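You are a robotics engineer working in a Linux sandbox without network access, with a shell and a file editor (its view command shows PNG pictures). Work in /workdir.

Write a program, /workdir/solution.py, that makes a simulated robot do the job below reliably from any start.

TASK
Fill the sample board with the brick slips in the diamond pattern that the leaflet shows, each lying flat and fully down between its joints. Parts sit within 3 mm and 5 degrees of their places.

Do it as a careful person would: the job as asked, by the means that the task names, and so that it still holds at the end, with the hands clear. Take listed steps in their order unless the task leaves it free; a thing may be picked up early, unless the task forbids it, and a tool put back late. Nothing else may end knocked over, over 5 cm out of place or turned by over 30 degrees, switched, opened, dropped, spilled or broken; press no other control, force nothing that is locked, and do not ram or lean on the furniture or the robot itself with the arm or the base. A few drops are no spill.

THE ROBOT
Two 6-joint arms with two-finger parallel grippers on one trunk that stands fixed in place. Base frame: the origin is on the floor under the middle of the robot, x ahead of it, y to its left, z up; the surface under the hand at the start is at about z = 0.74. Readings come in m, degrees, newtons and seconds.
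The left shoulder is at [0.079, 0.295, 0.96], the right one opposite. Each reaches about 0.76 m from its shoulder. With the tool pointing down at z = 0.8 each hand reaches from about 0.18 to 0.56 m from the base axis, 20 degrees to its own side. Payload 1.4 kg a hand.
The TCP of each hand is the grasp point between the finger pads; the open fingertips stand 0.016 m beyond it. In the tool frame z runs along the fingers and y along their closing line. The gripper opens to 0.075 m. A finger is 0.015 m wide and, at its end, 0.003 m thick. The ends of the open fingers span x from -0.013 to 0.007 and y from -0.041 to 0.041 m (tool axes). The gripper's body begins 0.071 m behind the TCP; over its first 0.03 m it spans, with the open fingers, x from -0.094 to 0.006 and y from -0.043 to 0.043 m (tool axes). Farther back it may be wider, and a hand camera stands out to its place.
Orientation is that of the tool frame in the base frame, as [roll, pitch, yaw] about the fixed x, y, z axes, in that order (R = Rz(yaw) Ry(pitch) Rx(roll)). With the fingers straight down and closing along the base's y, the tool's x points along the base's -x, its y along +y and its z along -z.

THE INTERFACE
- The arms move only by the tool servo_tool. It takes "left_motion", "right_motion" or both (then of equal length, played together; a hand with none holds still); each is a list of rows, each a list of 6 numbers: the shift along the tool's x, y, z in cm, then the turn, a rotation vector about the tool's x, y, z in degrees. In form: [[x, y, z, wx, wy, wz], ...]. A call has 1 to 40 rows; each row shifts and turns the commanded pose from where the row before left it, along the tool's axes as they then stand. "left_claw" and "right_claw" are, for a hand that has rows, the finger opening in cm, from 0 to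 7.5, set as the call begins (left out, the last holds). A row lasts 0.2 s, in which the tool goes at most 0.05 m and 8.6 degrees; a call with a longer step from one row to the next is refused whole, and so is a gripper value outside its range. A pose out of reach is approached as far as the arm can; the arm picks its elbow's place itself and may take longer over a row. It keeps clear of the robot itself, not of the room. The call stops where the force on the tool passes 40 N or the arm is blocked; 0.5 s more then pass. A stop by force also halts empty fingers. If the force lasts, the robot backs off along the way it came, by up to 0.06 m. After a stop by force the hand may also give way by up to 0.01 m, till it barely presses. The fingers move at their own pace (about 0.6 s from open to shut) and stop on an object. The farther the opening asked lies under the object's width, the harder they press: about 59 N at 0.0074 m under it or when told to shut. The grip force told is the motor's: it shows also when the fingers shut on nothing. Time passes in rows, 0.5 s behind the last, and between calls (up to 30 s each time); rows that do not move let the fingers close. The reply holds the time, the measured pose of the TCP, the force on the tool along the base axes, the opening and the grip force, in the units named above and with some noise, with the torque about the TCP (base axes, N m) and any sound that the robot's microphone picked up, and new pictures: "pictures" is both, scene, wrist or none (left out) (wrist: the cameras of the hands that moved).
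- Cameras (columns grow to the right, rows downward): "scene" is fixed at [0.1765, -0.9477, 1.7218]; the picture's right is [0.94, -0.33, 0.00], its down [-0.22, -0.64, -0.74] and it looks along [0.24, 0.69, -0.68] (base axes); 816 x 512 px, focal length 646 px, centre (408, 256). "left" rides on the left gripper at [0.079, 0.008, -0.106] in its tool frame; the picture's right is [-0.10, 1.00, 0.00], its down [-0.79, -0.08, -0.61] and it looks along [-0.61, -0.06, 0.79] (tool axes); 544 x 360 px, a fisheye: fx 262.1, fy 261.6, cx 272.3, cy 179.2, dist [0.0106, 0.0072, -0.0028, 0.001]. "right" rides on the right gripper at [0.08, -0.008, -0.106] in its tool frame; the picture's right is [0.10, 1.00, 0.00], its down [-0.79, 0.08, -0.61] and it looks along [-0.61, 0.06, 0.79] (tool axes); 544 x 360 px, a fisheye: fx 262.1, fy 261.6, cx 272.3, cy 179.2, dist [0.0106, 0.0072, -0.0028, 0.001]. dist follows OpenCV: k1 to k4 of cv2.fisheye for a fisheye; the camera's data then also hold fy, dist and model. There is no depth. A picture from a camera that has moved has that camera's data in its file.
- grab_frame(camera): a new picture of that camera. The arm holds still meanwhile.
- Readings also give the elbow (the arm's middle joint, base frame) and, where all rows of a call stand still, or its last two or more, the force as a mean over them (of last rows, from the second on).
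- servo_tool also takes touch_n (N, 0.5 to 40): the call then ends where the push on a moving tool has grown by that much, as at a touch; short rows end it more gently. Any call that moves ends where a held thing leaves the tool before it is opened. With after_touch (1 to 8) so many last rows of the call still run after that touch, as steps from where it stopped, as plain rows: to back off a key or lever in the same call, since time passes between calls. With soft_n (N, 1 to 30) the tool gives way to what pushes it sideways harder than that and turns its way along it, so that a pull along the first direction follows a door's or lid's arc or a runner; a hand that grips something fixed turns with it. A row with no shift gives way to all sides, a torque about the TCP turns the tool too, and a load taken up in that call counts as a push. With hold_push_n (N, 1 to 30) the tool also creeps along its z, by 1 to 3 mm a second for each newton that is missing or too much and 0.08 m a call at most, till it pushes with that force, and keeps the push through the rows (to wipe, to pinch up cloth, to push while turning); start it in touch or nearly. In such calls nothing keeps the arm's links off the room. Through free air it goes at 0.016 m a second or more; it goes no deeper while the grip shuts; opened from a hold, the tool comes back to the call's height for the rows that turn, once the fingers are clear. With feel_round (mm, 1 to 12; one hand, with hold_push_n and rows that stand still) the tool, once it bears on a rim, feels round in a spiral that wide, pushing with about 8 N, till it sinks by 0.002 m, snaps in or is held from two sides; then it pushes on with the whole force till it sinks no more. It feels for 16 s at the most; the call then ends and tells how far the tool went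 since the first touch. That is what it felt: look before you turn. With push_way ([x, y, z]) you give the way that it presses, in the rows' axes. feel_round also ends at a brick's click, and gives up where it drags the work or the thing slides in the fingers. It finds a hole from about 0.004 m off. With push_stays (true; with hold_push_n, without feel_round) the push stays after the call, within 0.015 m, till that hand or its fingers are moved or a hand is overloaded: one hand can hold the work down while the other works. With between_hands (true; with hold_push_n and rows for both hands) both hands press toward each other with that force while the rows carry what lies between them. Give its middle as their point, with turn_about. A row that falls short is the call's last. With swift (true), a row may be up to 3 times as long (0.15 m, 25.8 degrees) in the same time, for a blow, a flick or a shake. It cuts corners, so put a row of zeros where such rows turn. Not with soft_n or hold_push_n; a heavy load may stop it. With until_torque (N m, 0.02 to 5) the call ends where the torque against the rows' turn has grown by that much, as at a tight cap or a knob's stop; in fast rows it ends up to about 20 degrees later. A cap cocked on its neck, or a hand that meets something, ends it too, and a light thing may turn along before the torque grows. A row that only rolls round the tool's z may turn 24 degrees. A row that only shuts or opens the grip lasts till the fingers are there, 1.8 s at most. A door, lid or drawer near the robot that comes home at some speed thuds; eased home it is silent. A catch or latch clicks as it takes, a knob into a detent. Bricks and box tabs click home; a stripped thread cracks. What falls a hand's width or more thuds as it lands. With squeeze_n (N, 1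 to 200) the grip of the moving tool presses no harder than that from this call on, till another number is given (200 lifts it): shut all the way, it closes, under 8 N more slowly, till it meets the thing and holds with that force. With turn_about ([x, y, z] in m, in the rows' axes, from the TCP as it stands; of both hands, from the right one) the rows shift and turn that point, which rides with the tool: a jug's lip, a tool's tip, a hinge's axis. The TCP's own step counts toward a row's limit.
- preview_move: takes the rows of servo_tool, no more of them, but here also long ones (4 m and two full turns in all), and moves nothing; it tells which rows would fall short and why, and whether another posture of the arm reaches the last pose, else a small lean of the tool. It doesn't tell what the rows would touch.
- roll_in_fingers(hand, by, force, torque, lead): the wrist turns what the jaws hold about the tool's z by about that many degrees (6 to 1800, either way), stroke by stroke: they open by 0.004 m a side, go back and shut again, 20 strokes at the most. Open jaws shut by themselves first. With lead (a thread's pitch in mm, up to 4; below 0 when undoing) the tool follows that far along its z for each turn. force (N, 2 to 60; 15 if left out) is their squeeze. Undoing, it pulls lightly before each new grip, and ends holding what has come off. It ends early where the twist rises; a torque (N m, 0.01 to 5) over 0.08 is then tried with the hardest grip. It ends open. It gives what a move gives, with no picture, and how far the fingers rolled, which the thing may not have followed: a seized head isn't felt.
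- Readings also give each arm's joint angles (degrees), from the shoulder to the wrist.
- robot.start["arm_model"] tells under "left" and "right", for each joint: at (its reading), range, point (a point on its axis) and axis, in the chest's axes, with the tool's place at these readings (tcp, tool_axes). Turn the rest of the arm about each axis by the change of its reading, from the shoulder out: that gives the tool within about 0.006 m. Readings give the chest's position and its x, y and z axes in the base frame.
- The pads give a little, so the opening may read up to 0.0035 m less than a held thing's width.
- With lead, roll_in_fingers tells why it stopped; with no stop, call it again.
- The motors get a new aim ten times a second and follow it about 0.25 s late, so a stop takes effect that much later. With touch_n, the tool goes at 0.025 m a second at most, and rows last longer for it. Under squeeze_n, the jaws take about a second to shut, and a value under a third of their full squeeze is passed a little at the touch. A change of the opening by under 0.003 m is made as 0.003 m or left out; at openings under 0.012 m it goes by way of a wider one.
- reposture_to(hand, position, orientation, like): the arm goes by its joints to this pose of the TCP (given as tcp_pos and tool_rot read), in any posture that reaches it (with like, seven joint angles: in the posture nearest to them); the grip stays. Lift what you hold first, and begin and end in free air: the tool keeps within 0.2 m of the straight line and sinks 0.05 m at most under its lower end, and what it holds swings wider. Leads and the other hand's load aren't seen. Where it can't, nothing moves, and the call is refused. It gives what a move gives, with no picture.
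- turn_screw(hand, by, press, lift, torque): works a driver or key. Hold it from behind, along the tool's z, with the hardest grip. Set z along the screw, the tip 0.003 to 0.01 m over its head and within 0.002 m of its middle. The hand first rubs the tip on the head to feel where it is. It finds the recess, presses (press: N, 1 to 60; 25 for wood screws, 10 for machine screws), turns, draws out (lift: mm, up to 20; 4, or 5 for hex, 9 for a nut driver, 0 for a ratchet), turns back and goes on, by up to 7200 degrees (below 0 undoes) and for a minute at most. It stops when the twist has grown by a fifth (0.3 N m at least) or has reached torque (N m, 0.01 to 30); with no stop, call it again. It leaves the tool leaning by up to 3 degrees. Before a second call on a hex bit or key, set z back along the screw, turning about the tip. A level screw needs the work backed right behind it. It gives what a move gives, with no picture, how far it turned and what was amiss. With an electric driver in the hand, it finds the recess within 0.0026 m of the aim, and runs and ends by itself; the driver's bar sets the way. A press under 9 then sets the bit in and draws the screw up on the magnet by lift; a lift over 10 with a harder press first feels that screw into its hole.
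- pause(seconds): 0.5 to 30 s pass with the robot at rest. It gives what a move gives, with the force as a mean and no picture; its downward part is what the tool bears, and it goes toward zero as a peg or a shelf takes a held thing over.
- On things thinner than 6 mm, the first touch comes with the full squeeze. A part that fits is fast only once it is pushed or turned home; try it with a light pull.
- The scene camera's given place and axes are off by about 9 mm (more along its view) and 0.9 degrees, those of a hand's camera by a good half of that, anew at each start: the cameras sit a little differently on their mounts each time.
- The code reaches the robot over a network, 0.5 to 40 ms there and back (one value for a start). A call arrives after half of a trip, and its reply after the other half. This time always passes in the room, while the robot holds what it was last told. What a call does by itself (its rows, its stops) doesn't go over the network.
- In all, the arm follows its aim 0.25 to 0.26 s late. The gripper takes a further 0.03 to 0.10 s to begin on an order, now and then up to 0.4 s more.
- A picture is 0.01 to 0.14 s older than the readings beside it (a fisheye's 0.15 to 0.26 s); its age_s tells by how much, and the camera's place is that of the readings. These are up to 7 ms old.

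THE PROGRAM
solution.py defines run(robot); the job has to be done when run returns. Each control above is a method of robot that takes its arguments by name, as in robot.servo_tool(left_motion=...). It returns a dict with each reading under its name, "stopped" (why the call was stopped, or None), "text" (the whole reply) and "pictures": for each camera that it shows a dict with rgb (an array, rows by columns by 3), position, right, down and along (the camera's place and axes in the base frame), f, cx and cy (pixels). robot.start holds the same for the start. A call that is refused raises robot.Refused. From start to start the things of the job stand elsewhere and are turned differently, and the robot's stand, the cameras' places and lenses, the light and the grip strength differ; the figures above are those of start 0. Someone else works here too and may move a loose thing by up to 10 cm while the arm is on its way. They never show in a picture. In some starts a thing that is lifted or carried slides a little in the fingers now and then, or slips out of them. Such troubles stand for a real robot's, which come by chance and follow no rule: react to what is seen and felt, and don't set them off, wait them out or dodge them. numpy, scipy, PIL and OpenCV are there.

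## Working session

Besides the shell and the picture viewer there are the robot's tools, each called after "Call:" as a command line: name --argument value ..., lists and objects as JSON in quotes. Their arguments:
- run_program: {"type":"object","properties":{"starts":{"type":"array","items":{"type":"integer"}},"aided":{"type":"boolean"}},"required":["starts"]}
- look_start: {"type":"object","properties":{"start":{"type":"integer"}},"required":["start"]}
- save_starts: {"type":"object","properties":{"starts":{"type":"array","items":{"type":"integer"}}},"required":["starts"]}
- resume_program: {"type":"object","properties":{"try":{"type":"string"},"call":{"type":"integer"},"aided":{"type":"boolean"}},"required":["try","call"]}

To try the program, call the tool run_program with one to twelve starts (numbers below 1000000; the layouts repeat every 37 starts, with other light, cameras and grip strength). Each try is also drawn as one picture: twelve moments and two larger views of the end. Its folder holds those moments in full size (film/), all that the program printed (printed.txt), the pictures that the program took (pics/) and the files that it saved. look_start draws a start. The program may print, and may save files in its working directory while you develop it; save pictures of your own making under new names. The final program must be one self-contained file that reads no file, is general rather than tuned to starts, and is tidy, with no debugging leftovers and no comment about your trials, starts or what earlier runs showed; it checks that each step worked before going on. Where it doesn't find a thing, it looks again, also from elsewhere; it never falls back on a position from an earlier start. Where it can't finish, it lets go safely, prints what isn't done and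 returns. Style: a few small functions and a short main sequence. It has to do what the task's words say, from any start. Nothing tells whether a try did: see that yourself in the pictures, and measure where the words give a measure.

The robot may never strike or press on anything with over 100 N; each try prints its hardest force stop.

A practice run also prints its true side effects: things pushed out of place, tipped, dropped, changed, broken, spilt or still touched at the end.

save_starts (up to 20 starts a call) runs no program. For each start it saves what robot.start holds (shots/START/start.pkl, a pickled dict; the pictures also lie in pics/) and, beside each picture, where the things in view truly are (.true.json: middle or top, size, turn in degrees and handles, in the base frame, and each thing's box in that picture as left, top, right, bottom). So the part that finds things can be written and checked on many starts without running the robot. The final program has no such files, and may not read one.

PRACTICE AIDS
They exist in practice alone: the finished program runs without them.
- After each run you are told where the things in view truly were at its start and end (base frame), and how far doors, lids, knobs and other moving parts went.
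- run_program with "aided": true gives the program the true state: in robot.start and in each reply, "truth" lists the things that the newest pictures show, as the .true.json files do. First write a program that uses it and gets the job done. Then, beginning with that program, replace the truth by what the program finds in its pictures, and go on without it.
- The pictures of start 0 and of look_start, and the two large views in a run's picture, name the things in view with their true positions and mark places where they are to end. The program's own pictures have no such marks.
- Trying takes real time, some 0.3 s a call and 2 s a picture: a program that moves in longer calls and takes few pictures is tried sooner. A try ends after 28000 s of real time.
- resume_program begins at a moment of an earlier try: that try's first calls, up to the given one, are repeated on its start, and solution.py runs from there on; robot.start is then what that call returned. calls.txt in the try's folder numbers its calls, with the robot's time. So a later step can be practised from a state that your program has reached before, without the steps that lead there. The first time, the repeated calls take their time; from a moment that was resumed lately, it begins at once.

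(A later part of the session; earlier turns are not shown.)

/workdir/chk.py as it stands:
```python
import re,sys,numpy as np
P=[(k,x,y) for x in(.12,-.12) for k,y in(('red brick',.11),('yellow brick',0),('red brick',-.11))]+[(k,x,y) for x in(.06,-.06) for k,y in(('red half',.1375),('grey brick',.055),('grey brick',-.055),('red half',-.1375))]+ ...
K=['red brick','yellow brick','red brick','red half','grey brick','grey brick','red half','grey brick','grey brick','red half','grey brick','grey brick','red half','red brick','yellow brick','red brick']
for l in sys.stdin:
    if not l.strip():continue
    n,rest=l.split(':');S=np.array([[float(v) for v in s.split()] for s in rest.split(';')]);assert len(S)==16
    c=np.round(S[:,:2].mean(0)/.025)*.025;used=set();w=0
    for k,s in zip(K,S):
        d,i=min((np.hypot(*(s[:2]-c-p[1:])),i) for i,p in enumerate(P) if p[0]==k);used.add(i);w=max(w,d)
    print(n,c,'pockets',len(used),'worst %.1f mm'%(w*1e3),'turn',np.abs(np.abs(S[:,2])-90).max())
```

Call:
run_program --starts '[389,390,392,396,397,398,399,400,401,402,403,404]'

```text
start 389: the program ran to its end; ended at 1045 s after 499 calls; force stops 0; side effects: none; picture: runs/053_start389/film.png
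truly, at the start (base frame, m): red brick slip middle [0.512, -0.251, 0.75], turned -180.0 degrees; yellow brick slip middle [0.29, 0.464, 0.75], turned -86.0 degrees; red brick slip middle [0.183, -0.366, 0.75], turned -101.0 degrees; red half slip middle [0.495, -0.349, 0.75], turned -72.0 degrees; grey brick slip middle [0.299, 0.315, 0.75], turned -90.0 degrees; grey brick slip middle [0.278, -0.232, 0.75], turned -95.0 degrees; red half slip middle [0.444, 0.453, 0.75], turned -89.0 degrees; grey brick slip middle [0.279, -0.395, 0.75], turned 59.0 degrees; grey brick slip middle [0.378, -0.221, 0.75], turned -108.0 degrees; red half slip middle [0.378, -0.331, 0.75], turned -90.0 degrees; grey brick slip middle [0.462, 0.331, 0.75], turned -103.0 degrees; grey brick slip middle [0.198, -0.231, 0.75], turned -87.0 degrees; red half slip middle [0.364, 0.431, 0.75], turned -78.0 degrees; red brick slip middle [0.37, 0.308, 0.75], turned -93.0 degrees; yellow brick slip middle [0.186, 0.323, 0.75], turned -80.0 degrees; red brick slip middle [0.19, 0.462, 0.75], turned -103.0 degrees
truly, at the end (base frame, m): red brick slip middle [0.446, -0.061, 0.762], turned -90.0 degrees; yellow brick slip middle [0.445, 0.05, 0.762], turned 90.0 degrees; red brick slip middle [0.205, 0.16, 0.762], turned 90.0 degrees; red half slip middle [0.384, -0.087, 0.762], turned 90.0 degrees; grey brick slip middle [0.385, 0.104, 0.762], turned -90.0 degrees; grey brick slip middle [0.265, -0.005, 0.762], turned 89.0 degrees; red half slip middle [0.385, 0.187, 0.762], turned 90.0 degrees; grey brick slip middle [0.326, 0.16, 0.762], turned 90.0 degrees; grey brick slip middle [0.324, -0.06, 0.762], turned -90.0 degrees; red half slip middle [0.265, -0.088, 0.762], turned 89.0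 degrees; grey brick slip middle [0.384, -0.005, 0.762], turned 90.0 degrees; grey brick slip middle [0.266, 0.106, 0.762], turned 90.0 degrees; red half slip middle [0.265, 0.188, 0.762], turned -90.0 degrees; red brick slip middle [0.445, 0.16, 0.762], turned -90.0 degrees; yellow brick slip middle [0.205, 0.051, 0.762], turned -90.0 degrees; red brick slip middle [0.204, -0.06, 0.762], turned 90.0 degrees

start 390: the program ran to its end; ended at 977 s after 436 calls; force stops 0; side effects: none; picture: runs/053_start390/film.png
truly, at the start (base frame, m): red brick slip middle [0.597, -0.212, 0.75], turned -84.0 degrees; yellow brick slip middle [0.443, 0.475, 0.75], turned -100.0 degrees; red brick slip middle [0.327, -0.391, 0.75], turned -86.0 degrees; red half slip middle [0.685, -0.338, 0.75], turned -99.0 degrees; grey brick slip middle [0.43, 0.334, 0.75], turned -89.0 degrees; grey brick slip middle [0.439, -0.206, 0.75], turned -83.0 degrees; red half slip middle [0.622, 0.469, 0.75], turned -102.0 degrees; grey brick slip middle [0.425, -0.369, 0.75], turned -62.0 degrees; grey brick slip middle [0.522, -0.234, 0.75], turned -90.0 degrees; red half slip middle [0.582, -0.362, 0.75], turned 169.0 degrees; grey brick slip middle [0.618, 0.308, 0.75], turned 85.0 degrees; grey brick slip middle [0.338, -0.208, 0.75], turned -86.0 degrees; red half slip middle [0.54, 0.463, 0.75], turned -107.0 degrees; red brick slip middle [0.518, 0.327, 0.75], turned -81.0 degrees; yellow brick slip middle [0.347, 0.319, 0.75], turned -95.0 degrees; red brick slip middle [0.359, 0.46, 0.75], turned -92.0 degrees
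truly, at the end (base frame, m): red brick slip middle [0.356, 0.16, 0.762], turned -90.0 degrees; yellow brick slip middle [0.595, 0.05, 0.762], turned -91.0 degrees; red brick slip middle [0.596, -0.059, 0.762], turned -90.0 degrees; red half slip middle [0.415, 0.188, 0.762], turned -89.0 degrees; grey brick slip middle [0.536, 0.105, 0.762], turned 90.0 degrees; grey brick slip middle [0.474, -0.059, 0.762], turned 90.0 degrees; red half slip middle [0.415, -0.088, 0.762], turned 90.0 degrees; grey brick slip middle [0.415, -0.005, 0.762], turned 90.0 degrees; grey brick slip middle [0.536, -0.004, 0.762], turned 90.0 degrees; red half slip middle [0.535, -0.088, 0.762], turned -90.0 degrees; grey brick slip middle [0.476, 0.161, 0.762], turned 90.0 degrees; grey brick slip middle [0.414, 0.106, 0.762], turned -90.0 degrees; red half slip middle [0.535, 0.187, 0.762], turned 90.0 degrees; red brick slip middle [0.595, 0.16, 0.762], turned 90.0 degrees; yellow brick slip middle [0.355, 0.05, 0.762], turned -90.0 degrees; red brick slip middle [0.354, -0.06, 0.762], turned 90.0 degrees

start 392: the program ran to its end; ended at 966 s after 452 calls; force stops 0; side effects: none; picture: runs/053_start392/film.png
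truly, at the start (base frame, m): red brick slip middle [0.554, -0.254, 0.75], turned -84.0 degrees; yellow brick slip middle [0.388, 0.448, 0.75], turned -96.0 degrees; red brick slip middle [0.272, -0.416, 0.75], turned -86.0 degrees; red half slip middle [0.57, -0.395, 0.75], turned -96.0 degrees; grey brick slip middle [0.385, 0.303, 0.75], turned -106.0 degrees; grey brick slip middle [0.395, -0.253, 0.75], turned -81.0 degrees; red half slip middle [0.656, 0.359, 0.75], turned -71.0 degrees; grey brick slip middle [0.386, -0.42, 0.75], turned -70.0 degrees; grey brick slip middle [0.474, -0.263, 0.75], turned -95.0 degrees; red half slip middle [0.489, -0.369, 0.75], turned -84.0 degrees; grey brick slip middle [0.679, 0.229, 0.75], turned -153.0 degrees; grey brick slip middle [0.286, -0.292, 0.75], turned -107.0 degrees; red half slip middle [0.465, 0.416, 0.75], turned -89.0 degrees; red brick slip middle [0.525, 0.278, 0.75], turned -113.0 degrees; yellow brick slip middle [0.295, 0.275, 0.75], turned -92.0 degrees; red brick slip middle [0.299, 0.443, 0.75], turned -85.0 degrees
truly, at the end (base frame, m): red brick slip middle [0.544, -0.11, 0.762], turned -90.0 degrees; yellow brick slip middle [0.546, 0.0, 0.762], turned 90.0 degrees; red brick slip middle [0.305, -0.109, 0.762], turned 90.0 degrees; red half slip middle [0.486, -0.137, 0.762], turned 90.0 degrees; grey brick slip middle [0.484, 0.055, 0.762], turned -90.0 degrees; grey brick slip middle [0.426, -0.109, 0.762], turned 90.0 degrees; red half slip middle [0.366, 0.137, 0.762], turned -90.0 degrees; grey brick slip middle [0.424, 0.111, 0.762], turned 90.0 degrees; grey brick slip middle [0.486, -0.054, 0.762], turned 90.0 degrees; red half slip middle [0.365, -0.137, 0.762], turned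 90.0 degrees; grey brick slip middle [0.366, 0.055, 0.762], turned 90.0 degrees; grey brick slip middle [0.365, -0.054, 0.762], turned 89.0 degrees; red half slip middle [0.484, 0.138, 0.762], turned -90.0 degrees; red brick slip middle [0.546, 0.11, 0.762], turned 90.0 degrees; yellow brick slip middle [0.305, -0.001, 0.762], turned -90.0 degrees; red brick slip middle [0.305, 0.11, 0.762], turned 90.0 degrees

start 396: the program ran to its end; ended at 1030 s after 465 calls; force stops 0; side effects: none; picture: runs/053_start396/film.png
truly, at the start (base frame, m): red brick slip middle [0.666, -0.349, 0.75], turned -27.0 degrees; yellow brick slip middle [0.393, 0.307, 0.75], turned -93.0 degrees; red brick slip middle [0.286, -0.531, 0.75], turned -96.0 degrees; red half slip middle [0.672, -0.448, 0.75], turned -91.0 degrees; grey brick slip middle [0.393, 0.159, 0.75], turned -89.0 degrees; grey brick slip middle [0.396, -0.379, 0.75], turned -90.0 degrees; red half slip middle [0.565, 0.317, 0.75], turned -86.0 degrees; grey brick slip middle [0.38, -0.523, 0.75], turned -90.0 degrees; grey brick slip middle [0.479, -0.38, 0.75], turned -75.0 degrees; red half slip middle [0.466, -0.521, 0.75], turned -85.0 degrees; grey brick slip middle [0.578, 0.181, 0.75], turned -90.0 degrees; grey brick slip middle [0.264, -0.363, 0.75], turned -93.0 degrees; red half slip middle [0.479, 0.302, 0.75], turned -118.0 degrees; red brick slip middle [0.467, 0.163, 0.75], turned -85.0 degrees; yellow brick slip middle [0.281, 0.169, 0.75], turned -106.0 degrees; red brick slip middle [0.284, 0.321, 0.75], turned -125.0 degrees
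truly, at the end (base frame, m): red brick slip middle [0.304, 0.01, 0.762], turned 90.0 degrees; yellow brick slip middle [0.305, -0.101, 0.762], turned -90.0 degrees; red brick slip middle [0.546, -0.21, 0.762], turned -90.0 degrees; red half slip middle [0.365, 0.038, 0.762], turned -90.0 degrees; grey brick slip middle [0.365, -0.045, 0.762], turned -90.0 degrees; grey brick slip middle [0.486, -0.156, 0.762], turned -90.0 degrees; red half slip middle [0.485, 0.038, 0.762], turned -90.0 degrees; grey brick slip middle [0.425, -0.21, 0.762], turned -90.0 degrees; grey brick slip middle [0.486, -0.046, 0.762], turned 90.0 degrees; red half slip middle [0.486, -0.238, 0.762], turned -90.0 degrees; grey brick slip middle [0.424, 0.011, 0.762], turned 90.0 degrees; grey brick slip middle [0.365, -0.155, 0.762], turned 89.0 degrees; red half slip middle [0.365, -0.238, 0.762], turned 90.0 degrees; red brick slip middle [0.546, 0.01, 0.762], turned -90.0 degrees; yellow brick slip middle [0.546, -0.1, 0.762], turned -90.0 degrees; red brick slip middle [0.306, -0.21, 0.762], turned 90.0 degrees

start 397: the program ran to its end; ended at 1213 s after 488 calls; force stops 0; side effects: none; picture: runs/053_start397/film.png
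truly, at the start (base frame, m): red brick slip middle [0.669, -0.26, 0.75], turned -116.0 degrees; yellow brick slip middle [0.451, 0.445, 0.75], turned -89.0 degrees; red brick slip middle [0.334, -0.4, 0.75], turned -112.0 degrees; red half slip middle [0.676, -0.39, 0.75], turned -71.0 degrees; grey brick slip middle [0.428, 0.262, 0.75], turned -96.0 degrees; grey brick slip middle [0.441, -0.277, 0.75], turned -103.0 degrees; red half slip middle [0.662, 0.399, 0.75], turned -119.0 degrees; grey brick slip middle [0.454, -0.41, 0.75], turned -97.0 degrees; grey brick slip middle [0.534, -0.255, 0.75], turned -79.0 degrees; red half slip middle [0.532, -0.39, 0.75], turned 175.0 degrees; grey brick slip middle [0.649, 0.283, 0.75], turned -96.0 degrees; grey brick slip middle [0.326, -0.257, 0.75], turned -110.0 degrees; red half slip middle [0.527, 0.393, 0.75], turned -93.0 degrees; red brick slip middle [0.531, 0.281, 0.75], turned 77.0 degrees; yellow brick slip middle [0.341, 0.268, 0.75], turned -80.0 degrees; red brick slip middle [0.38, 0.418, 0.75], turned -87.0 degrees
truly, at the end (base frame, m): red brick slip middle [0.355, 0.111, 0.762], turned -90.0 degrees; yellow brick slip middle [0.595, 0.0, 0.762], turned 90.0 degrees; red brick slip middle [0.595, -0.109, 0.762], turned -90.0 degrees; red half slip middle [0.415, 0.137, 0.762], turned -90.0 degrees; grey brick slip middle [0.535, 0.056, 0.762], turned 90.0 degrees; grey brick slip middle [0.475, 0.11, 0.762], turned -90.0 degrees; red half slip middle [0.415, -0.137, 0.762], turned -90.0 degrees; grey brick slip middle [0.474, -0.109, 0.762], turned 90.0 degrees; grey brick slip middle [0.535, -0.054, 0.762], turned 90.0 degrees; red half slip middle [0.534, -0.137, 0.762], turned -90.0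 degrees; grey brick slip middle [0.414, 0.055, 0.762], turned -90.0 degrees; grey brick slip middle [0.415, -0.055, 0.762], turned -90.0 degrees; red half slip middle [0.535, 0.137, 0.762], turned 90.0 degrees; red brick slip middle [0.596, 0.11, 0.762], turned -90.0 degrees; yellow brick slip middle [0.355, 0.0, 0.762], turned -90.0 degrees; red brick slip middle [0.355, -0.11, 0.762], turned 90.0 degrees

start 398: the program ran to its end; ended at 899 s after 448 calls; force stops 0; side effects: none; picture: runs/053_start398/film.png
truly, at the start (base frame, m): red brick slip middle [0.5, -0.213, 0.75], turned -88.0 degrees; yellow brick slip middle [0.347, 0.453, 0.75], turned -87.0 degrees; red brick slip middle [0.22, -0.379, 0.75], turned -104.0 degrees; red half slip middle [0.586, -0.303, 0.75], turned -124.0 degrees; grey brick slip middle [0.328, 0.322, 0.75], turned -96.0 degrees; grey brick slip middle [0.329, -0.209, 0.75], turned -98.0 degrees; red half slip middle [0.533, 0.445, 0.75], turned -100.0 degrees; grey brick slip middle [0.338, -0.36, 0.75], turned -100.0 degrees; grey brick slip middle [0.43, -0.203, 0.75], turned -88.0 degrees; red half slip middle [0.448, -0.319, 0.75], turned -152.0 degrees; grey brick slip middle [0.505, 0.309, 0.75], turned -74.0 degrees; grey brick slip middle [0.242, -0.237, 0.75], turned -88.0 degrees; red half slip middle [0.437, 0.432, 0.75], turned -83.0 degrees; red brick slip middle [0.41, 0.335, 0.75], turned 94.0 degrees; yellow brick slip middle [0.216, 0.313, 0.75], turned -80.0 degrees; red brick slip middle [0.224, 0.487, 0.75], turned -70.0 degrees
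truly, at the end (base frame, m): red brick slip middle [0.496, -0.059, 0.762], turned 90.0 degrees; yellow brick slip middle [0.496, 0.05, 0.762], turned 90.0 degrees; red brick slip middle [0.254, 0.159, 0.762], turned 90.0 degrees; red half slip middle [0.316, -0.087, 0.762], turned -90.0 degrees; grey brick slip middle [0.376, 0.16, 0.762], turned -90.0 degrees; grey brick slip middle [0.316, -0.004, 0.762], turned -90.0 degrees; red half slip middle [0.434, 0.187, 0.762], turned 90.0 degrees; grey brick slip middle [0.374, -0.06, 0.762], turned 90.0 degrees; grey brick slip middle [0.434, -0.005, 0.762], turned 90.0 degrees; red half slip middle [0.436, -0.087, 0.762], turned -90.0 degrees; grey brick slip middle [0.435, 0.105, 0.762], turned -90.0 degrees; grey brick slip middle [0.315, 0.106, 0.762], turned 90.0 degrees; red half slip middle [0.314, 0.187, 0.762], turned -90.0 degrees; red brick slip middle [0.495, 0.16, 0.762], turned 90.0 degrees; yellow brick slip middle [0.255, 0.05, 0.762], turned -89.0 degrees; red brick slip middle [0.255, -0.059, 0.762], turned 90.0 degrees

start 399: the program ran to its end; ended at 1039 s after 440 calls; force stops 0; side effects: none; picture: runs/053_start399/film.png
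truly, at the start (base frame, m): red brick slip middle [0.647, -0.325, 0.75], turned -102.0 degrees; yellow brick slip middle [0.439, 0.37, 0.75], turned -100.0 degrees; red brick slip middle [0.337, -0.487, 0.75], turned -71.0 degrees; red half slip middle [0.609, -0.462, 0.75], turned -107.0 degrees; grey brick slip middle [0.431, 0.205, 0.75], turned -84.0 degrees; grey brick slip middle [0.443, -0.321, 0.75], turned -100.0 degrees; red half slip middle [0.647, 0.342, 0.75], turned -108.0 degrees; grey brick slip middle [0.434, -0.463, 0.75], turned -70.0 degrees; grey brick slip middle [0.56, -0.313, 0.75], turned -101.0 degrees; red half slip middle [0.523, -0.463, 0.75], turned -95.0 degrees; grey brick slip middle [0.594, 0.211, 0.75], turned -90.0 degrees; grey brick slip middle [0.314, -0.299, 0.75], turned -89.0 degrees; red half slip middle [0.536, 0.333, 0.75], turned -86.0 degrees; red brick slip middle [0.519, 0.234, 0.75], turned -89.0 degrees; yellow brick slip middle [0.306, 0.209, 0.75], turned -93.0 degrees; red brick slip middle [0.355, 0.352, 0.75], turned -96.0 degrees
truly, at the end (base frame, m): red brick slip middle [0.356, 0.061, 0.762], turned 90.0 degrees; yellow brick slip middle [0.355, -0.05, 0.762], turned -90.0 degrees; red brick slip middle [0.596, -0.159, 0.762], turned -90.0 degrees; red half slip middle [0.415, -0.187, 0.762], turned -90.0 degrees; grey brick slip middle [0.474, 0.06, 0.762], turned -90.0 degrees; grey brick slip middle [0.536, 0.006, 0.762], turned -90.0 degrees; red half slip middle [0.416, 0.088, 0.762], turned -90.0 degrees; grey brick slip middle [0.475, -0.16, 0.762], turned -90.0 degrees; grey brick slip middle [0.536, -0.104, 0.762], turned -90.0 degrees; red half slip middle [0.536, -0.187, 0.762],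 turned -90.0 degrees; grey brick slip middle [0.415, 0.005, 0.762], turned 90.0 degrees; grey brick slip middle [0.416, -0.104, 0.762], turned 90.0 degrees; red half slip middle [0.535, 0.088, 0.762], turned 90.0 degrees; red brick slip middle [0.595, 0.061, 0.762], turned 90.0 degrees; yellow brick slip middle [0.595, -0.049, 0.762], turned -89.0 degrees; red brick slip middle [0.355, -0.159, 0.762], turned 90.0 degrees

start 400: the program ran to its end; ended at 911 s after 470 calls; force stops 0; side effects: none; picture: runs/053_start400/film.png
truly, at the start (base frame, m): red brick slip middle [0.546, -0.247, 0.75], turned -88.0 degrees; yellow brick slip middle [0.336, 0.429, 0.75], turned -82.0 degrees; red brick slip middle [0.206, -0.403, 0.75], turned -87.0 degrees; red half slip middle [0.502, -0.405, 0.75], turned -107.0 degrees; grey brick slip middle [0.327, 0.248, 0.75], turned -94.0 degrees; grey brick slip middle [0.35, -0.278, 0.75], turned -92.0 degrees; red half slip middle [0.498, 0.411, 0.75], turned -70.0 degrees; grey brick slip middle [0.288, -0.427, 0.75], turned -88.0 degrees; grey brick slip middle [0.459, -0.262, 0.75], turned -109.0 degrees; red half slip middle [0.365, -0.377, 0.75], turned -113.0 degrees; grey brick slip middle [0.55, 0.265, 0.75], turned -89.0 degrees; grey brick slip middle [0.217, -0.261, 0.75], turned -102.0 degrees; red half slip middle [0.409, 0.393, 0.75], turned -87.0 degrees; red brick slip middle [0.453, 0.258, 0.75], turned -83.0 degrees; yellow brick slip middle [0.233, 0.251, 0.75], turned -76.0 degrees; red brick slip middle [0.205, 0.404, 0.75], turned -89.0 degrees
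truly, at the end (base frame, m): red brick slip middle [0.496, -0.111, 0.762], turned -90.0 degrees; yellow brick slip middle [0.495, -0.001, 0.762], turned 90.0 degrees; red brick slip middle [0.254, 0.11, 0.762], turned 90.0 degrees; red half slip middle [0.435, -0.138, 0.762], turned 90.0 degrees; grey brick slip middle [0.435, 0.054, 0.762], turned -90.0 degrees; grey brick slip middle [0.375, -0.109, 0.762], turned 90.0 degrees; red half slip middle [0.434, 0.137, 0.762], turned -90.0 degrees; grey brick slip middle [0.315, -0.054, 0.762], turned 90.0 degrees; grey brick slip middle [0.435, -0.055, 0.762], turned -89.0 degrees; red half slip middle [0.314, -0.137, 0.762], turned 90.0 degrees; grey brick slip middle [0.375, 0.109, 0.762], turned 90.0 degrees; grey brick slip middle [0.316, 0.054, 0.762], turned -90.0 degrees; red half slip middle [0.315, 0.137, 0.762], turned -90.0 degrees; red brick slip middle [0.494, 0.11, 0.762], turned -90.0 degrees; yellow brick slip middle [0.254, -0.001, 0.762], turned -90.0 degrees; red brick slip middle [0.255, -0.11, 0.762], turned -90.0 degrees

start 401: the program ran to its end; ended at 875 s after 424 calls; force stops 0; side effects: none; picture: runs/053_start401/film.png
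truly, at the start (base frame, m): red brick slip middle [0.519, -0.314, 0.75], turned -92.0 degrees; yellow brick slip middle [0.353, 0.353, 0.75], turned -90.0 degrees; red brick slip middle [0.24, -0.482, 0.75], turned -103.0 degrees; red half slip middle [0.609, -0.366, 0.75], turned -61.0 degrees; grey brick slip middle [0.341, 0.207, 0.75], turned -98.0 degrees; grey brick slip middle [0.344, -0.3, 0.75], turned -96.0 degrees; red half slip middle [0.604, 0.324, 0.75], turned -107.0 degrees; grey brick slip middle [0.337, -0.452, 0.75], turned -91.0 degrees; grey brick slip middle [0.43, -0.326, 0.75], turned -86.0 degrees; red half slip middle [0.444, -0.468, 0.75], turned -4.0 degrees; grey brick slip middle [0.517, 0.231, 0.75], turned -102.0 degrees; grey brick slip middle [0.235, -0.331, 0.75], turned -116.0 degrees; red half slip middle [0.501, 0.354, 0.75], turned -95.0 degrees; red brick slip middle [0.424, 0.202, 0.75], turned -89.0 degrees; yellow brick slip middle [0.243, 0.2, 0.75], turned -79.0 degrees; red brick slip middle [0.241, 0.335, 0.75], turned -104.0 degrees
truly, at the end (base frame, m): red brick slip middle [0.495, -0.161, 0.762], turned -90.0 degrees; yellow brick slip middle [0.254, -0.049, 0.762], turned -90.0 degrees; red brick slip middle [0.255, -0.159, 0.762], turned 90.0 degrees; red half slip middle [0.315, 0.087, 0.762], turned 89.0 degrees; grey brick slip middle [0.375, 0.059, 0.762], turned -90.0 degrees; grey brick slip middle [0.375, -0.161, 0.762], turned -90.0 degrees; red half slip middle [0.315, -0.187, 0.762], turned 90.0 degrees; grey brick slip middle [0.315, -0.105, 0.762], turned 90.0 degrees; grey brick slip middle [0.436, -0.105, 0.762], turned 90.0 degrees; red half slip middle [0.436, -0.187, 0.762], turned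 -90.0 degrees; grey brick slip middle [0.434, 0.004, 0.762], turned -90.0 degrees; grey brick slip middle [0.315, 0.006, 0.762], turned -90.0 degrees; red half slip middle [0.436, 0.087, 0.762], turned -90.0 degrees; red brick slip middle [0.496, 0.06, 0.762], turned -90.0 degrees; yellow brick slip middle [0.496, -0.05, 0.762], turned -90.0 degrees; red brick slip middle [0.255, 0.06, 0.762], turned 90.0 degrees

start 402: the program ran to its end; ended at 934 s after 468 calls; force stops 0; side effects: none; picture: runs/053_start402/film.png
truly, at the start (base frame, m): red brick slip middle [0.572, -0.164, 0.75], turned -102.0 degrees; yellow brick slip middle [0.354, 0.504, 0.75], turned -97.0 degrees; red brick slip middle [0.241, -0.286, 0.75], turned -75.0 degrees; red half slip middle [0.494, -0.277, 0.75], turned 162.0 degrees; grey brick slip middle [0.338, 0.365, 0.75], turned -90.0 degrees; grey brick slip middle [0.34, -0.172, 0.75], turned -90.0 degrees; red half slip middle [0.531, 0.498, 0.75], turned -76.0 degrees; grey brick slip middle [0.332, -0.344, 0.75], turned -79.0 degrees; grey brick slip middle [0.465, -0.156, 0.75], turned -112.0 degrees; red half slip middle [0.419, -0.306, 0.75], turned -81.0 degrees; grey brick slip middle [0.556, 0.358, 0.75], turned -78.0 degrees; grey brick slip middle [0.231, -0.16, 0.75], turned -101.0 degrees; red half slip middle [0.426, 0.47, 0.75], turned 6.0 degrees; red brick slip middle [0.427, 0.362, 0.75], turned -97.0 degrees; yellow brick slip middle [0.222, 0.373, 0.75], turned -103.0 degrees; red brick slip middle [0.257, 0.53, 0.75], turned -78.0 degrees
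truly, at the end (base frame, m): red brick slip middle [0.254, 0.211, 0.762], turned -90.0 degrees; yellow brick slip middle [0.495, 0.1, 0.762], turned 89.0 degrees; red brick slip middle [0.255, -0.01, 0.762], turned 90.0 degrees; red half slip middle [0.435, -0.037, 0.762], turned -90.0 degrees; grey brick slip middle [0.436, 0.155, 0.762], turned -90.0 degrees; grey brick slip middle [0.376, -0.009, 0.762], turned -90.0 degrees; red half slip middle [0.435, 0.237, 0.762], turned -90.0 degrees; grey brick slip middle [0.315, 0.046, 0.762], turned 90.0 degrees; grey brick slip middle [0.436, 0.046, 0.762], turned -90.0 degrees; red half slip middle [0.314, 0.237, 0.762], turned 90.0 degrees; grey brick slip middle [0.375, 0.21, 0.762], turned 90.0 degrees; grey brick slip middle [0.314, 0.155, 0.762], turned -90.0 degrees; red half slip middle [0.316, -0.038, 0.762], turned -90.0 degrees; red brick slip middle [0.496, -0.01, 0.762], turned 90.0 degrees; yellow brick slip middle [0.255, 0.1, 0.762], turned 90.0 degrees; red brick slip middle [0.496, 0.21, 0.762], turned 90.0 degrees

start 403: the program ran to its end; ended at 855 s after 426 calls; force stops 0; side effects: none; picture: runs/053_start403/film.png
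truly, at the start (base frame, m): red brick slip middle [0.644, -0.306, 0.75], turned -119.0 degrees; yellow brick slip middle [0.375, 0.382, 0.75], turned -94.0 degrees; red brick slip middle [0.296, -0.447, 0.75], turned -103.0 degrees; red half slip middle [0.6, -0.426, 0.75], turned -89.0 degrees; grey brick slip middle [0.389, 0.251, 0.75], turned -73.0 degrees; grey brick slip middle [0.397, -0.321, 0.75], turned -96.0 degrees; red half slip middle [0.599, 0.321, 0.75], turned -117.0 degrees; grey brick slip middle [0.381, -0.446, 0.75], turned -78.0 degrees; grey brick slip middle [0.551, -0.3, 0.75], turned -98.0 degrees; red half slip middle [0.498, -0.434, 0.75], turned 73.0 degrees; grey brick slip middle [0.586, 0.199, 0.75], turned 135.0 degrees; grey brick slip middle [0.293, -0.303, 0.75], turned -92.0 degrees; red half slip middle [0.445, 0.361, 0.75], turned -93.0 degrees; red brick slip middle [0.479, 0.196, 0.75], turned -91.0 degrees; yellow brick slip middle [0.297, 0.209, 0.75], turned -85.0 degrees; red brick slip middle [0.291, 0.373, 0.75], turned -79.0 degrees
truly, at the end (base frame, m): red brick slip middle [0.306, 0.06, 0.762], turned -90.0 degrees; yellow brick slip middle [0.305, -0.05, 0.762], turned -90.0 degrees; red brick slip middle [0.546, -0.16, 0.762], turned -90.0 degrees; red half slip middle [0.365, -0.187, 0.762], turned -90.0 degrees; grey brick slip middle [0.485, 0.005, 0.762], turned -90.0 degrees; grey brick slip middle [0.426, -0.159, 0.762], turned -90.0 degrees; red half slip middle [0.364, 0.088, 0.762], turned 90.0 degrees; grey brick slip middle [0.365, -0.104, 0.762], turned 90.0 degrees; grey brick slip middle [0.485, -0.105, 0.762], turned 90.0 degrees; red half slip middle [0.486, -0.188, 0.762], turned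 90.0 degrees; grey brick slip middle [0.425, 0.059, 0.762], turned 90.0 degrees; grey brick slip middle [0.365, 0.005, 0.762], turned 90.0 degrees; red half slip middle [0.486, 0.087, 0.762], turned -90.0 degrees; red brick slip middle [0.546, 0.06, 0.762], turned 90.0 degrees; yellow brick slip middle [0.546, -0.049, 0.762], turned -90.0 degrees; red brick slip middle [0.305, -0.16, 0.762], turned -90.0 degrees

start 404: the program ran to its end; ended at 1018 s after 478 calls; force stops 0; side effects: none; picture: runs/053_start404/film.png
truly, at the start (base frame, m): red brick slip middle [0.51, -0.333, 0.75], turned -83.0 degrees; yellow brick slip middle [0.353, 0.349, 0.75], turned -88.0 degrees; red brick slip middle [0.243, -0.437, 0.75], turned -83.0 degrees; red half slip middle [0.51, -0.445, 0.75], turned -125.0 degrees; grey brick slip middle [0.348, 0.228, 0.75], turned -90.0 degrees; grey brick slip middle [0.338, -0.31, 0.75], turned -81.0 degrees; red half slip middle [0.537, 0.357, 0.75], turned -104.0 degrees; grey brick slip middle [0.335, -0.451, 0.75], turned -97.0 degrees; grey brick slip middle [0.432, -0.327, 0.75], turned -83.0 degrees; red half slip middle [0.41, -0.421, 0.75], turned -89.0 degrees; grey brick slip middle [0.594, 0.2, 0.75], turned -102.0 degrees; grey brick slip middle [0.219, -0.305, 0.75], turned -85.0 degrees; red half slip middle [0.435, 0.364, 0.75], turned -89.0 degrees; red brick slip middle [0.463, 0.225, 0.75], turned -81.0 degrees; yellow brick slip middle [0.217, 0.222, 0.75], turned -96.0 degrees; red brick slip middle [0.227, 0.371, 0.75], turned -101.0 degrees
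truly, at the end (base frame, m): red brick slip middle [0.496, -0.16, 0.762], turned -90.0 degrees; yellow brick slip middle [0.495, -0.051, 0.762], turned 90.0 degrees; red brick slip middle [0.255, -0.159, 0.762], turned 90.0 degrees; red half slip middle [0.436, -0.187, 0.762], turned 90.0 degrees; grey brick slip middle [0.434, 0.004, 0.762], turned -90.0 degrees; grey brick slip middle [0.375, -0.16, 0.762], turned -90.0 degrees; red half slip middle [0.436, 0.087, 0.762], turned -90.0 degrees; grey brick slip middle [0.375, 0.06, 0.762], turned 90.0 degrees; grey brick slip middle [0.435, -0.105, 0.762], turned 90.0 degrees; red half slip middle [0.315, -0.188, 0.762], turned -90.0 degrees; grey brick slip middle [0.315, 0.005, 0.762], turned 89.0 degrees; grey brick slip middle [0.315, -0.105, 0.762], turned 90.0 degrees; red half slip middle [0.315, 0.087, 0.762], turned -89.0 degrees; red brick slip middle [0.496, 0.06, 0.762], turned -90.0 degrees; yellow brick slip middle [0.255, -0.051, 0.762], turned -90.0 degrees; red brick slip middle [0.255, 0.059, 0.762], turned 90.0 degrees
```

```bash
cd /workdir && python chk.py <<'E'
389: 0.446 -0.061 -90;0.445 0.05 90;0.205 0.16 90;0.384 -0.087 90;0.385 0.104 -90;0.265 -0.005 89;0.385 0.187 90;0.326 0.16 90;0.324 -0.06 -90;0.265 -0.088 89;0.384 -0.005 90;0.266 0.106 90;0.265 0.188 -90;0.445 0.16 -90;0.205 0.051 -90;0.204 -0.06 90
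390: 0.356 0.16 -90;0.595 0.05 -91;0.596 -0.059 -90;0.415 0.188 -89;0.536 0.105 90;0.474 -0.059 90;0.415 -0.088 90;0.415 -0.005 90;0.536 -0.004 90;0.535 -0.088 -90;0.476 0.161 90;0.414 0.106 -90;0.535 0.187 90;0.595 0.16 90;0.355 0.05 -90;0.354 -0.06 90
392: 0.544 -0.11 -90;0.546 0 90;0.305 -0.109 90;0.486 -0.137 90;0.484 0.055 -90;0.426 -0.109 90;0.366 0.137 -90;0.424 0.111 90;0.486 -0.054 90;0.365 -0.137 90;0.366 0.055 90;0.365 -0.054 89;0.484 0.138 -90;0.546 0.11 90;0.305 -0.001 -90;0.305 0.11 90
396: 0.304 0.01 90;0.305 -0.101 -90;0.546 -0.21 -90;0.365 0.038 -90;0.365 -0.045 -90;0.486 -0.156 -90;0.485 0.038 -90;0.425 -0.21 -90;0.486 -0.046 90;0.486 -0.238 -90;0.424 0.011 90;0.365 -0.155 89;0.365 -0.238 90;0.546 0.01 -90;0.546 -0.1 -90;0.306 -0.21 90
397: 0.355 0.111 -90;0.595 0 90;0.595 -0.109 -90;0.415 0.137 -90;0.535 0.056 90;0.475 0.11 -90;0.415 -0.137 -90;0.474 -0.109 90;0.535 -0.054 90;0.534 -0.137 -90;0.414 0.055 -90;0.415 -0.055 -90;0.535 0.137 90;0.596 0.11 -90;0.355 0 -90;0.355 -0.11 90
398: 0.496 -0.059 90;0.496 0.05 90;0.254 0.159 90;0.316 -0.087 -90;0.376 0.16 -90;0.316 -0.004 -90;0.434 0.187 90;0.374 -0.06 90;0.434 -0.005 90;0.436 -0.087 -90;0.435 0.105 -90;0.315 0.106 90;0.314 0.187 -90;0.495 0.16 90;0.255 0.05 -89;0.255 -0.059 90
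399: 0.356 0.061 90;0.355 -0.05 -90;0.596 -0.159 -90;0.415 -0.187 -90;0.474 0.06 -90;0.536 0.006 -90;0.416 0.088 -90;0.475 -0.16 -90;0.536 -0.104 -90;0.536 -0.187 -90;0.415 0.005 90;0.416 -0.104 90;0.535 0.088 90;0.595 0.061 90;0.595 -0.049 -89;0.355 -0.159 90
400: 0.496 -0.111 -90;0.495 -0.001 90;0.254 0.11 90;0.435 -0.138 90;0.435 0.054 -90;0.375 -0.109 90;0.434 0.137 -90;0.315 -0.054 90;0.435 -0.055 -89;0.314 -0.137 90;0.375 0.109 90;0.316 0.054 -90;0.315 0.137 -90;0.494 0.11 -90;0.254 -0.001 -90;0.255 -0.11 -90
401: 0.495 -0.161 -90;0.254 -0.049 -90;0.255 -0.159 90;0.315 0.087 89;0.375 0.059 -90;0.375 -0.161 -90;0.315 -0.187 90;0.315 -0.105 90;0.436 -0.105 90;0.436 -0.187 -90;0.434 0.004 -90;0.315 0.006 -90;0.436 0.087 -90;0.496 0.06 -90;0.496 -0.05 -90;0.255 0.06 90
402: 0.254 0.211 -90;0.495 0.1 89;0.255 -0.01 90;0.435 -0.037 -90;0.436 0.155 -90;0.376 -0.009 -90;0.435 0.237 -90;0.315 0.046 90;0.436 0.046 -90;0.314 0.237 90;0.375 0.21 90;0.314 0.155 -90;0.316 -0.038 -90;0.496 -0.01 90;0.255 0.1 90;0.496 0.21 90
403: 0.306 0.06 -90;0.305 -0.05 -90;0.546 -0.16 -90;0.365 -0.187 -90;0.485 0.005 -90;0.426 -0.159 -90;0.364 0.088 90;0.365 -0.104 90;0.485 -0.105 90;0.486 -0.188 90;0.425 0.059 90;0.365 0.005 90;0.486 0.087 -90;0.546 0.06 90;0.546 -0.049 -90;0.305 -0.16 -90
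404: 0.496 -0.16 -90;0.495 -0.051 90;0.255 -0.159 90;0.436 -0.187 90;0.434 0.004 -90;0.375 -0.16 -90;0.436 0.087 -90;0.375 0.06 90;0.435 -0.105 90;0.315 -0.188 -90;0.315 0.005 89;0.315 -0.105 90;0.315 0.087 -89;0.496 0.06 -90;0.255 -0.051 -90;0.255 0.059 90
E
wc -c runs/053_*/printed.txt | tail -1; cmp solution.py final_v3.py && cmp solution.py runs/053_start404/solution.py && echo same; python lint.py solution.py; grep -n "#" solution.py | grep -iv "^.*# ---" | head -60; sed -n 1,30p solution.py; grep -n "truth\|start0\|shots\|imwrite\|\.save(" solution.py; ls runs/053_start397/film
```

```text
389 [0.325 0.05 ] pockets 16 worst 1.4 mm turn 1.0
390 [0.475 0.05 ] pockets 16 worst 1.4 mm turn 1.0
392 [0.425 0.   ] pockets 16 worst 1.4 mm turn 1.0
396 [ 0.425 -0.1  ] pockets 16 worst 1.4 mm turn 1.0
397 [0.475 0.   ] pockets 16 worst 1.4 mm turn 0.0
398 [0.375 0.05 ] pockets 16 worst 1.4 mm turn 1.0
399 [ 0.475 -0.05 ] pockets 16 worst 1.4 mm turn 1.0
400 [ 0.375 -0.   ] pockets 16 worst 1.4 mm turn 1.0
401 [ 0.375 -0.05 ] pockets 16 worst 1.4 mm turn 1.0
402 [0.375 0.1  ] pockets 16 worst 1.4 mm turn 1.0
403 [ 0.425 -0.05 ] pockets 16 worst 1.4 mm turn 0.0
404 [ 0.375 -0.05 ] pockets 16 worst 1.4 mm turn 1.0
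0 total
same
1504 lines
83:# Points on edges, the way along each, and the way across it: to its brighter side or, where it has a hue,
84:# to the side that shows this hue. A crease shows it on both sides.
86:# A fitted pose, its covariance, and which of the edge points were found in the picture.
287:# The board's frame lies at the middle of the label, level with the joints' tops, x away from the robot.
288:# A slip's frame lies at its middle, x along its course, z through its face.
291:JOINT_TOP, JOINT_FOOT = 0.0025, 0.0045      # half widths of a joint, above and below its chamfer
296:# A slip's tint against the board's (log of red over green, and of green over blue), how far that may stray,
297:# and a blend of red, green and blue that is high on the slip and nought on the board.
441:        # An elbow that is nearly straight follows quick moves only late.
461:TABLE = -0.022                              # the table's height in the board's frame
705:BOARD_GUESS = np.array([0.4, 0.0, 0.74 - TABLE])    # where to look first: on the table, within both arms' reach
706:# What may be off, and what changes from look to look: six joints, the camera's mount, the board's pose.
710:# How far each joint trails its command, and how much farther for each metre that the arm is stretched out.
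712:STIFFNESS = np.array([80, 80, 80, 10, 10, 10])      # N m for each radian that a joint gives way
713:MOST_GIVE = 0.08                            # an arm that trails its command by much more counts as blocked
716:# The plate that the robot is built on, which may overhang the table, and the room that the hand leaves round it.
731:        self.failed = []                    # poses of the hand from which a move has not worked
850:            if not self.in_step and tries:      # refused, as it is very near the robot's body: step away from that
904:            # The fingertips creep on what they drag, so the stroke is brisk.
964:# A slip to carry: how it lies in the hand, the hand's pose and opening to take it, and where it is to lie.
966:# A slip to slide with the shut fingertips: the hand's pose on its face or, to push it, beside it, and the way to go.
969:LABEL = frame(EZ * FULL[2], EZ * 90 * DEG)  # where a slip is passed from one grip to another
970:NUDGE = 0.018                               # a slip this near its pocket is slid into it
971:SLIDING = (0.02, 22)                        # a slide makes do with less rise and a straighter elbow than a pick
972:NEAREST, WIDEST = -0.15, 0.52               # slips are slid no nearer to the table's edges than this
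975:# All the room that the leaflet's easel may take up behind the board.
1203:STROKE = 0.065                              # a slip is slid no farther than this before it is looked at again
1212:        # The loose slips, those in the last picture, and those that don't show from where the hand starts for them.
1395:        for highest in (0.0055, 0.0055, 0.009):     # at last it may stay on a joint, but not on another slip
"""Fill the sample board with brick slips in the leaflet's diamond pattern.

The arms' readings are too rough for the pockets, so everything is done in the board's own frame: each picture of a
hand's camera is fitted to the board's joints, and each arm learns its errors from these fits. Slips are found by
colour and outline. Each one is picked, measured in the fingers, lowered into its pocket and checked in a picture.
"""
import copy
import itertools
from collections import namedtuple

import cv2
import numpy as np

DEG = np.pi / 180
EX, EY, EZ = np.eye(3)


# ---------------------------------------------------------------- poses

def frame(shift=(0, 0, 0), turn=(0, 0, 0)):
    """The 4 x 4 pose with this place and this rotation vector."""
    pose = np.eye(4)
    pose[:3, :3] = cv2.Rodrigues(np.array(turn, float))[0]
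    pose[:3, 3] = shift
    return pose


def from_axes(axes, place):
    """The pose whose x, y and z axes lie nearest to the three given."""
    u, _, v = np.linalg.svd(np.array(axes, float).T)
00_0s.png
01_53s.png
02_80s.png
03_126s.png
04_190s.png
05_269s.png
06_349s.png
07_491s.png
08_698s.png
09_944s.png
10_1050s.png
11_1213s.png
```

View /workdir/runs/053_start397/film.png

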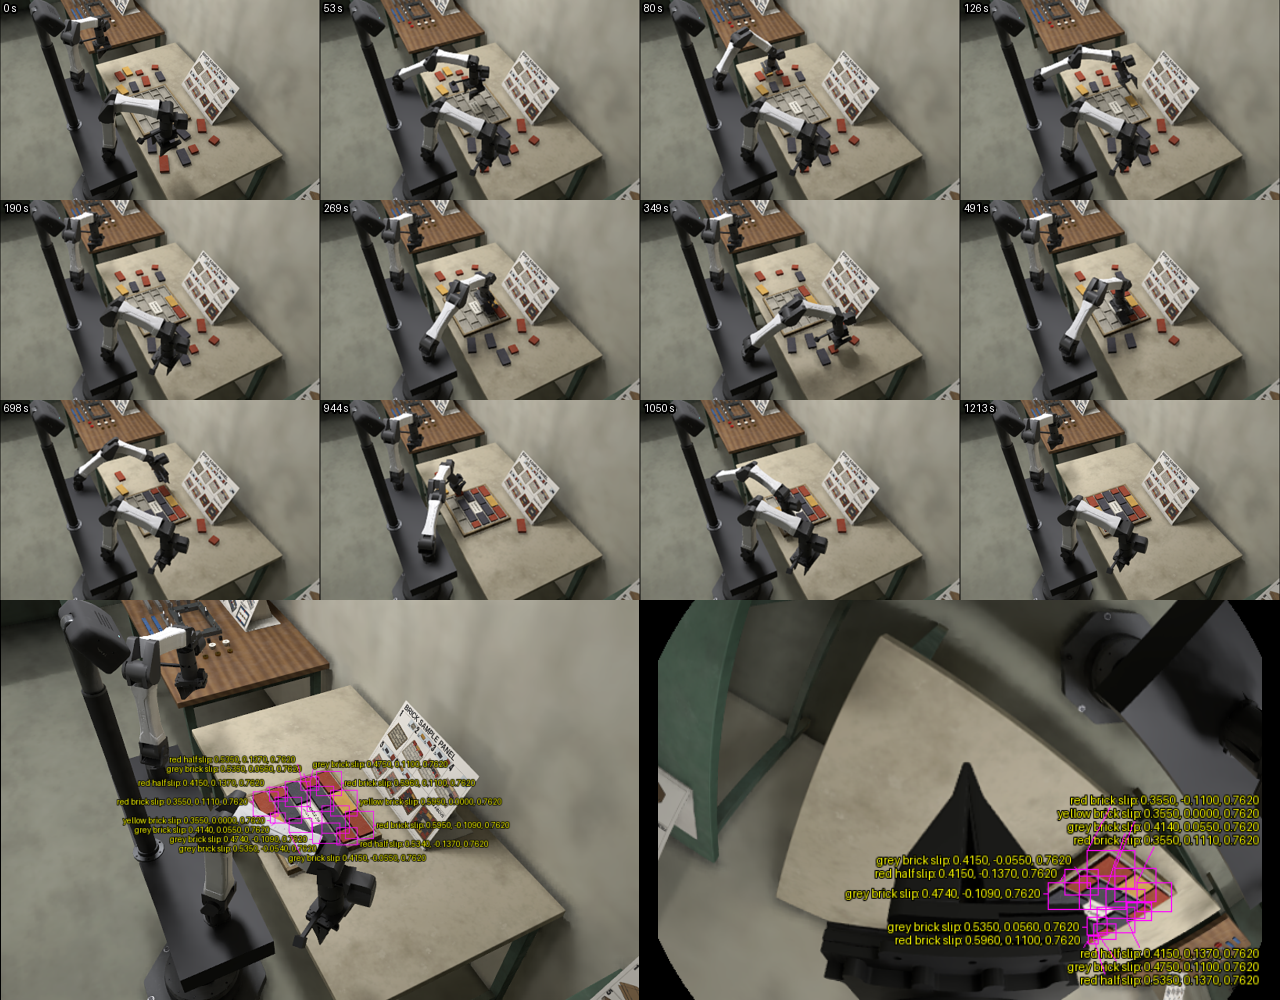

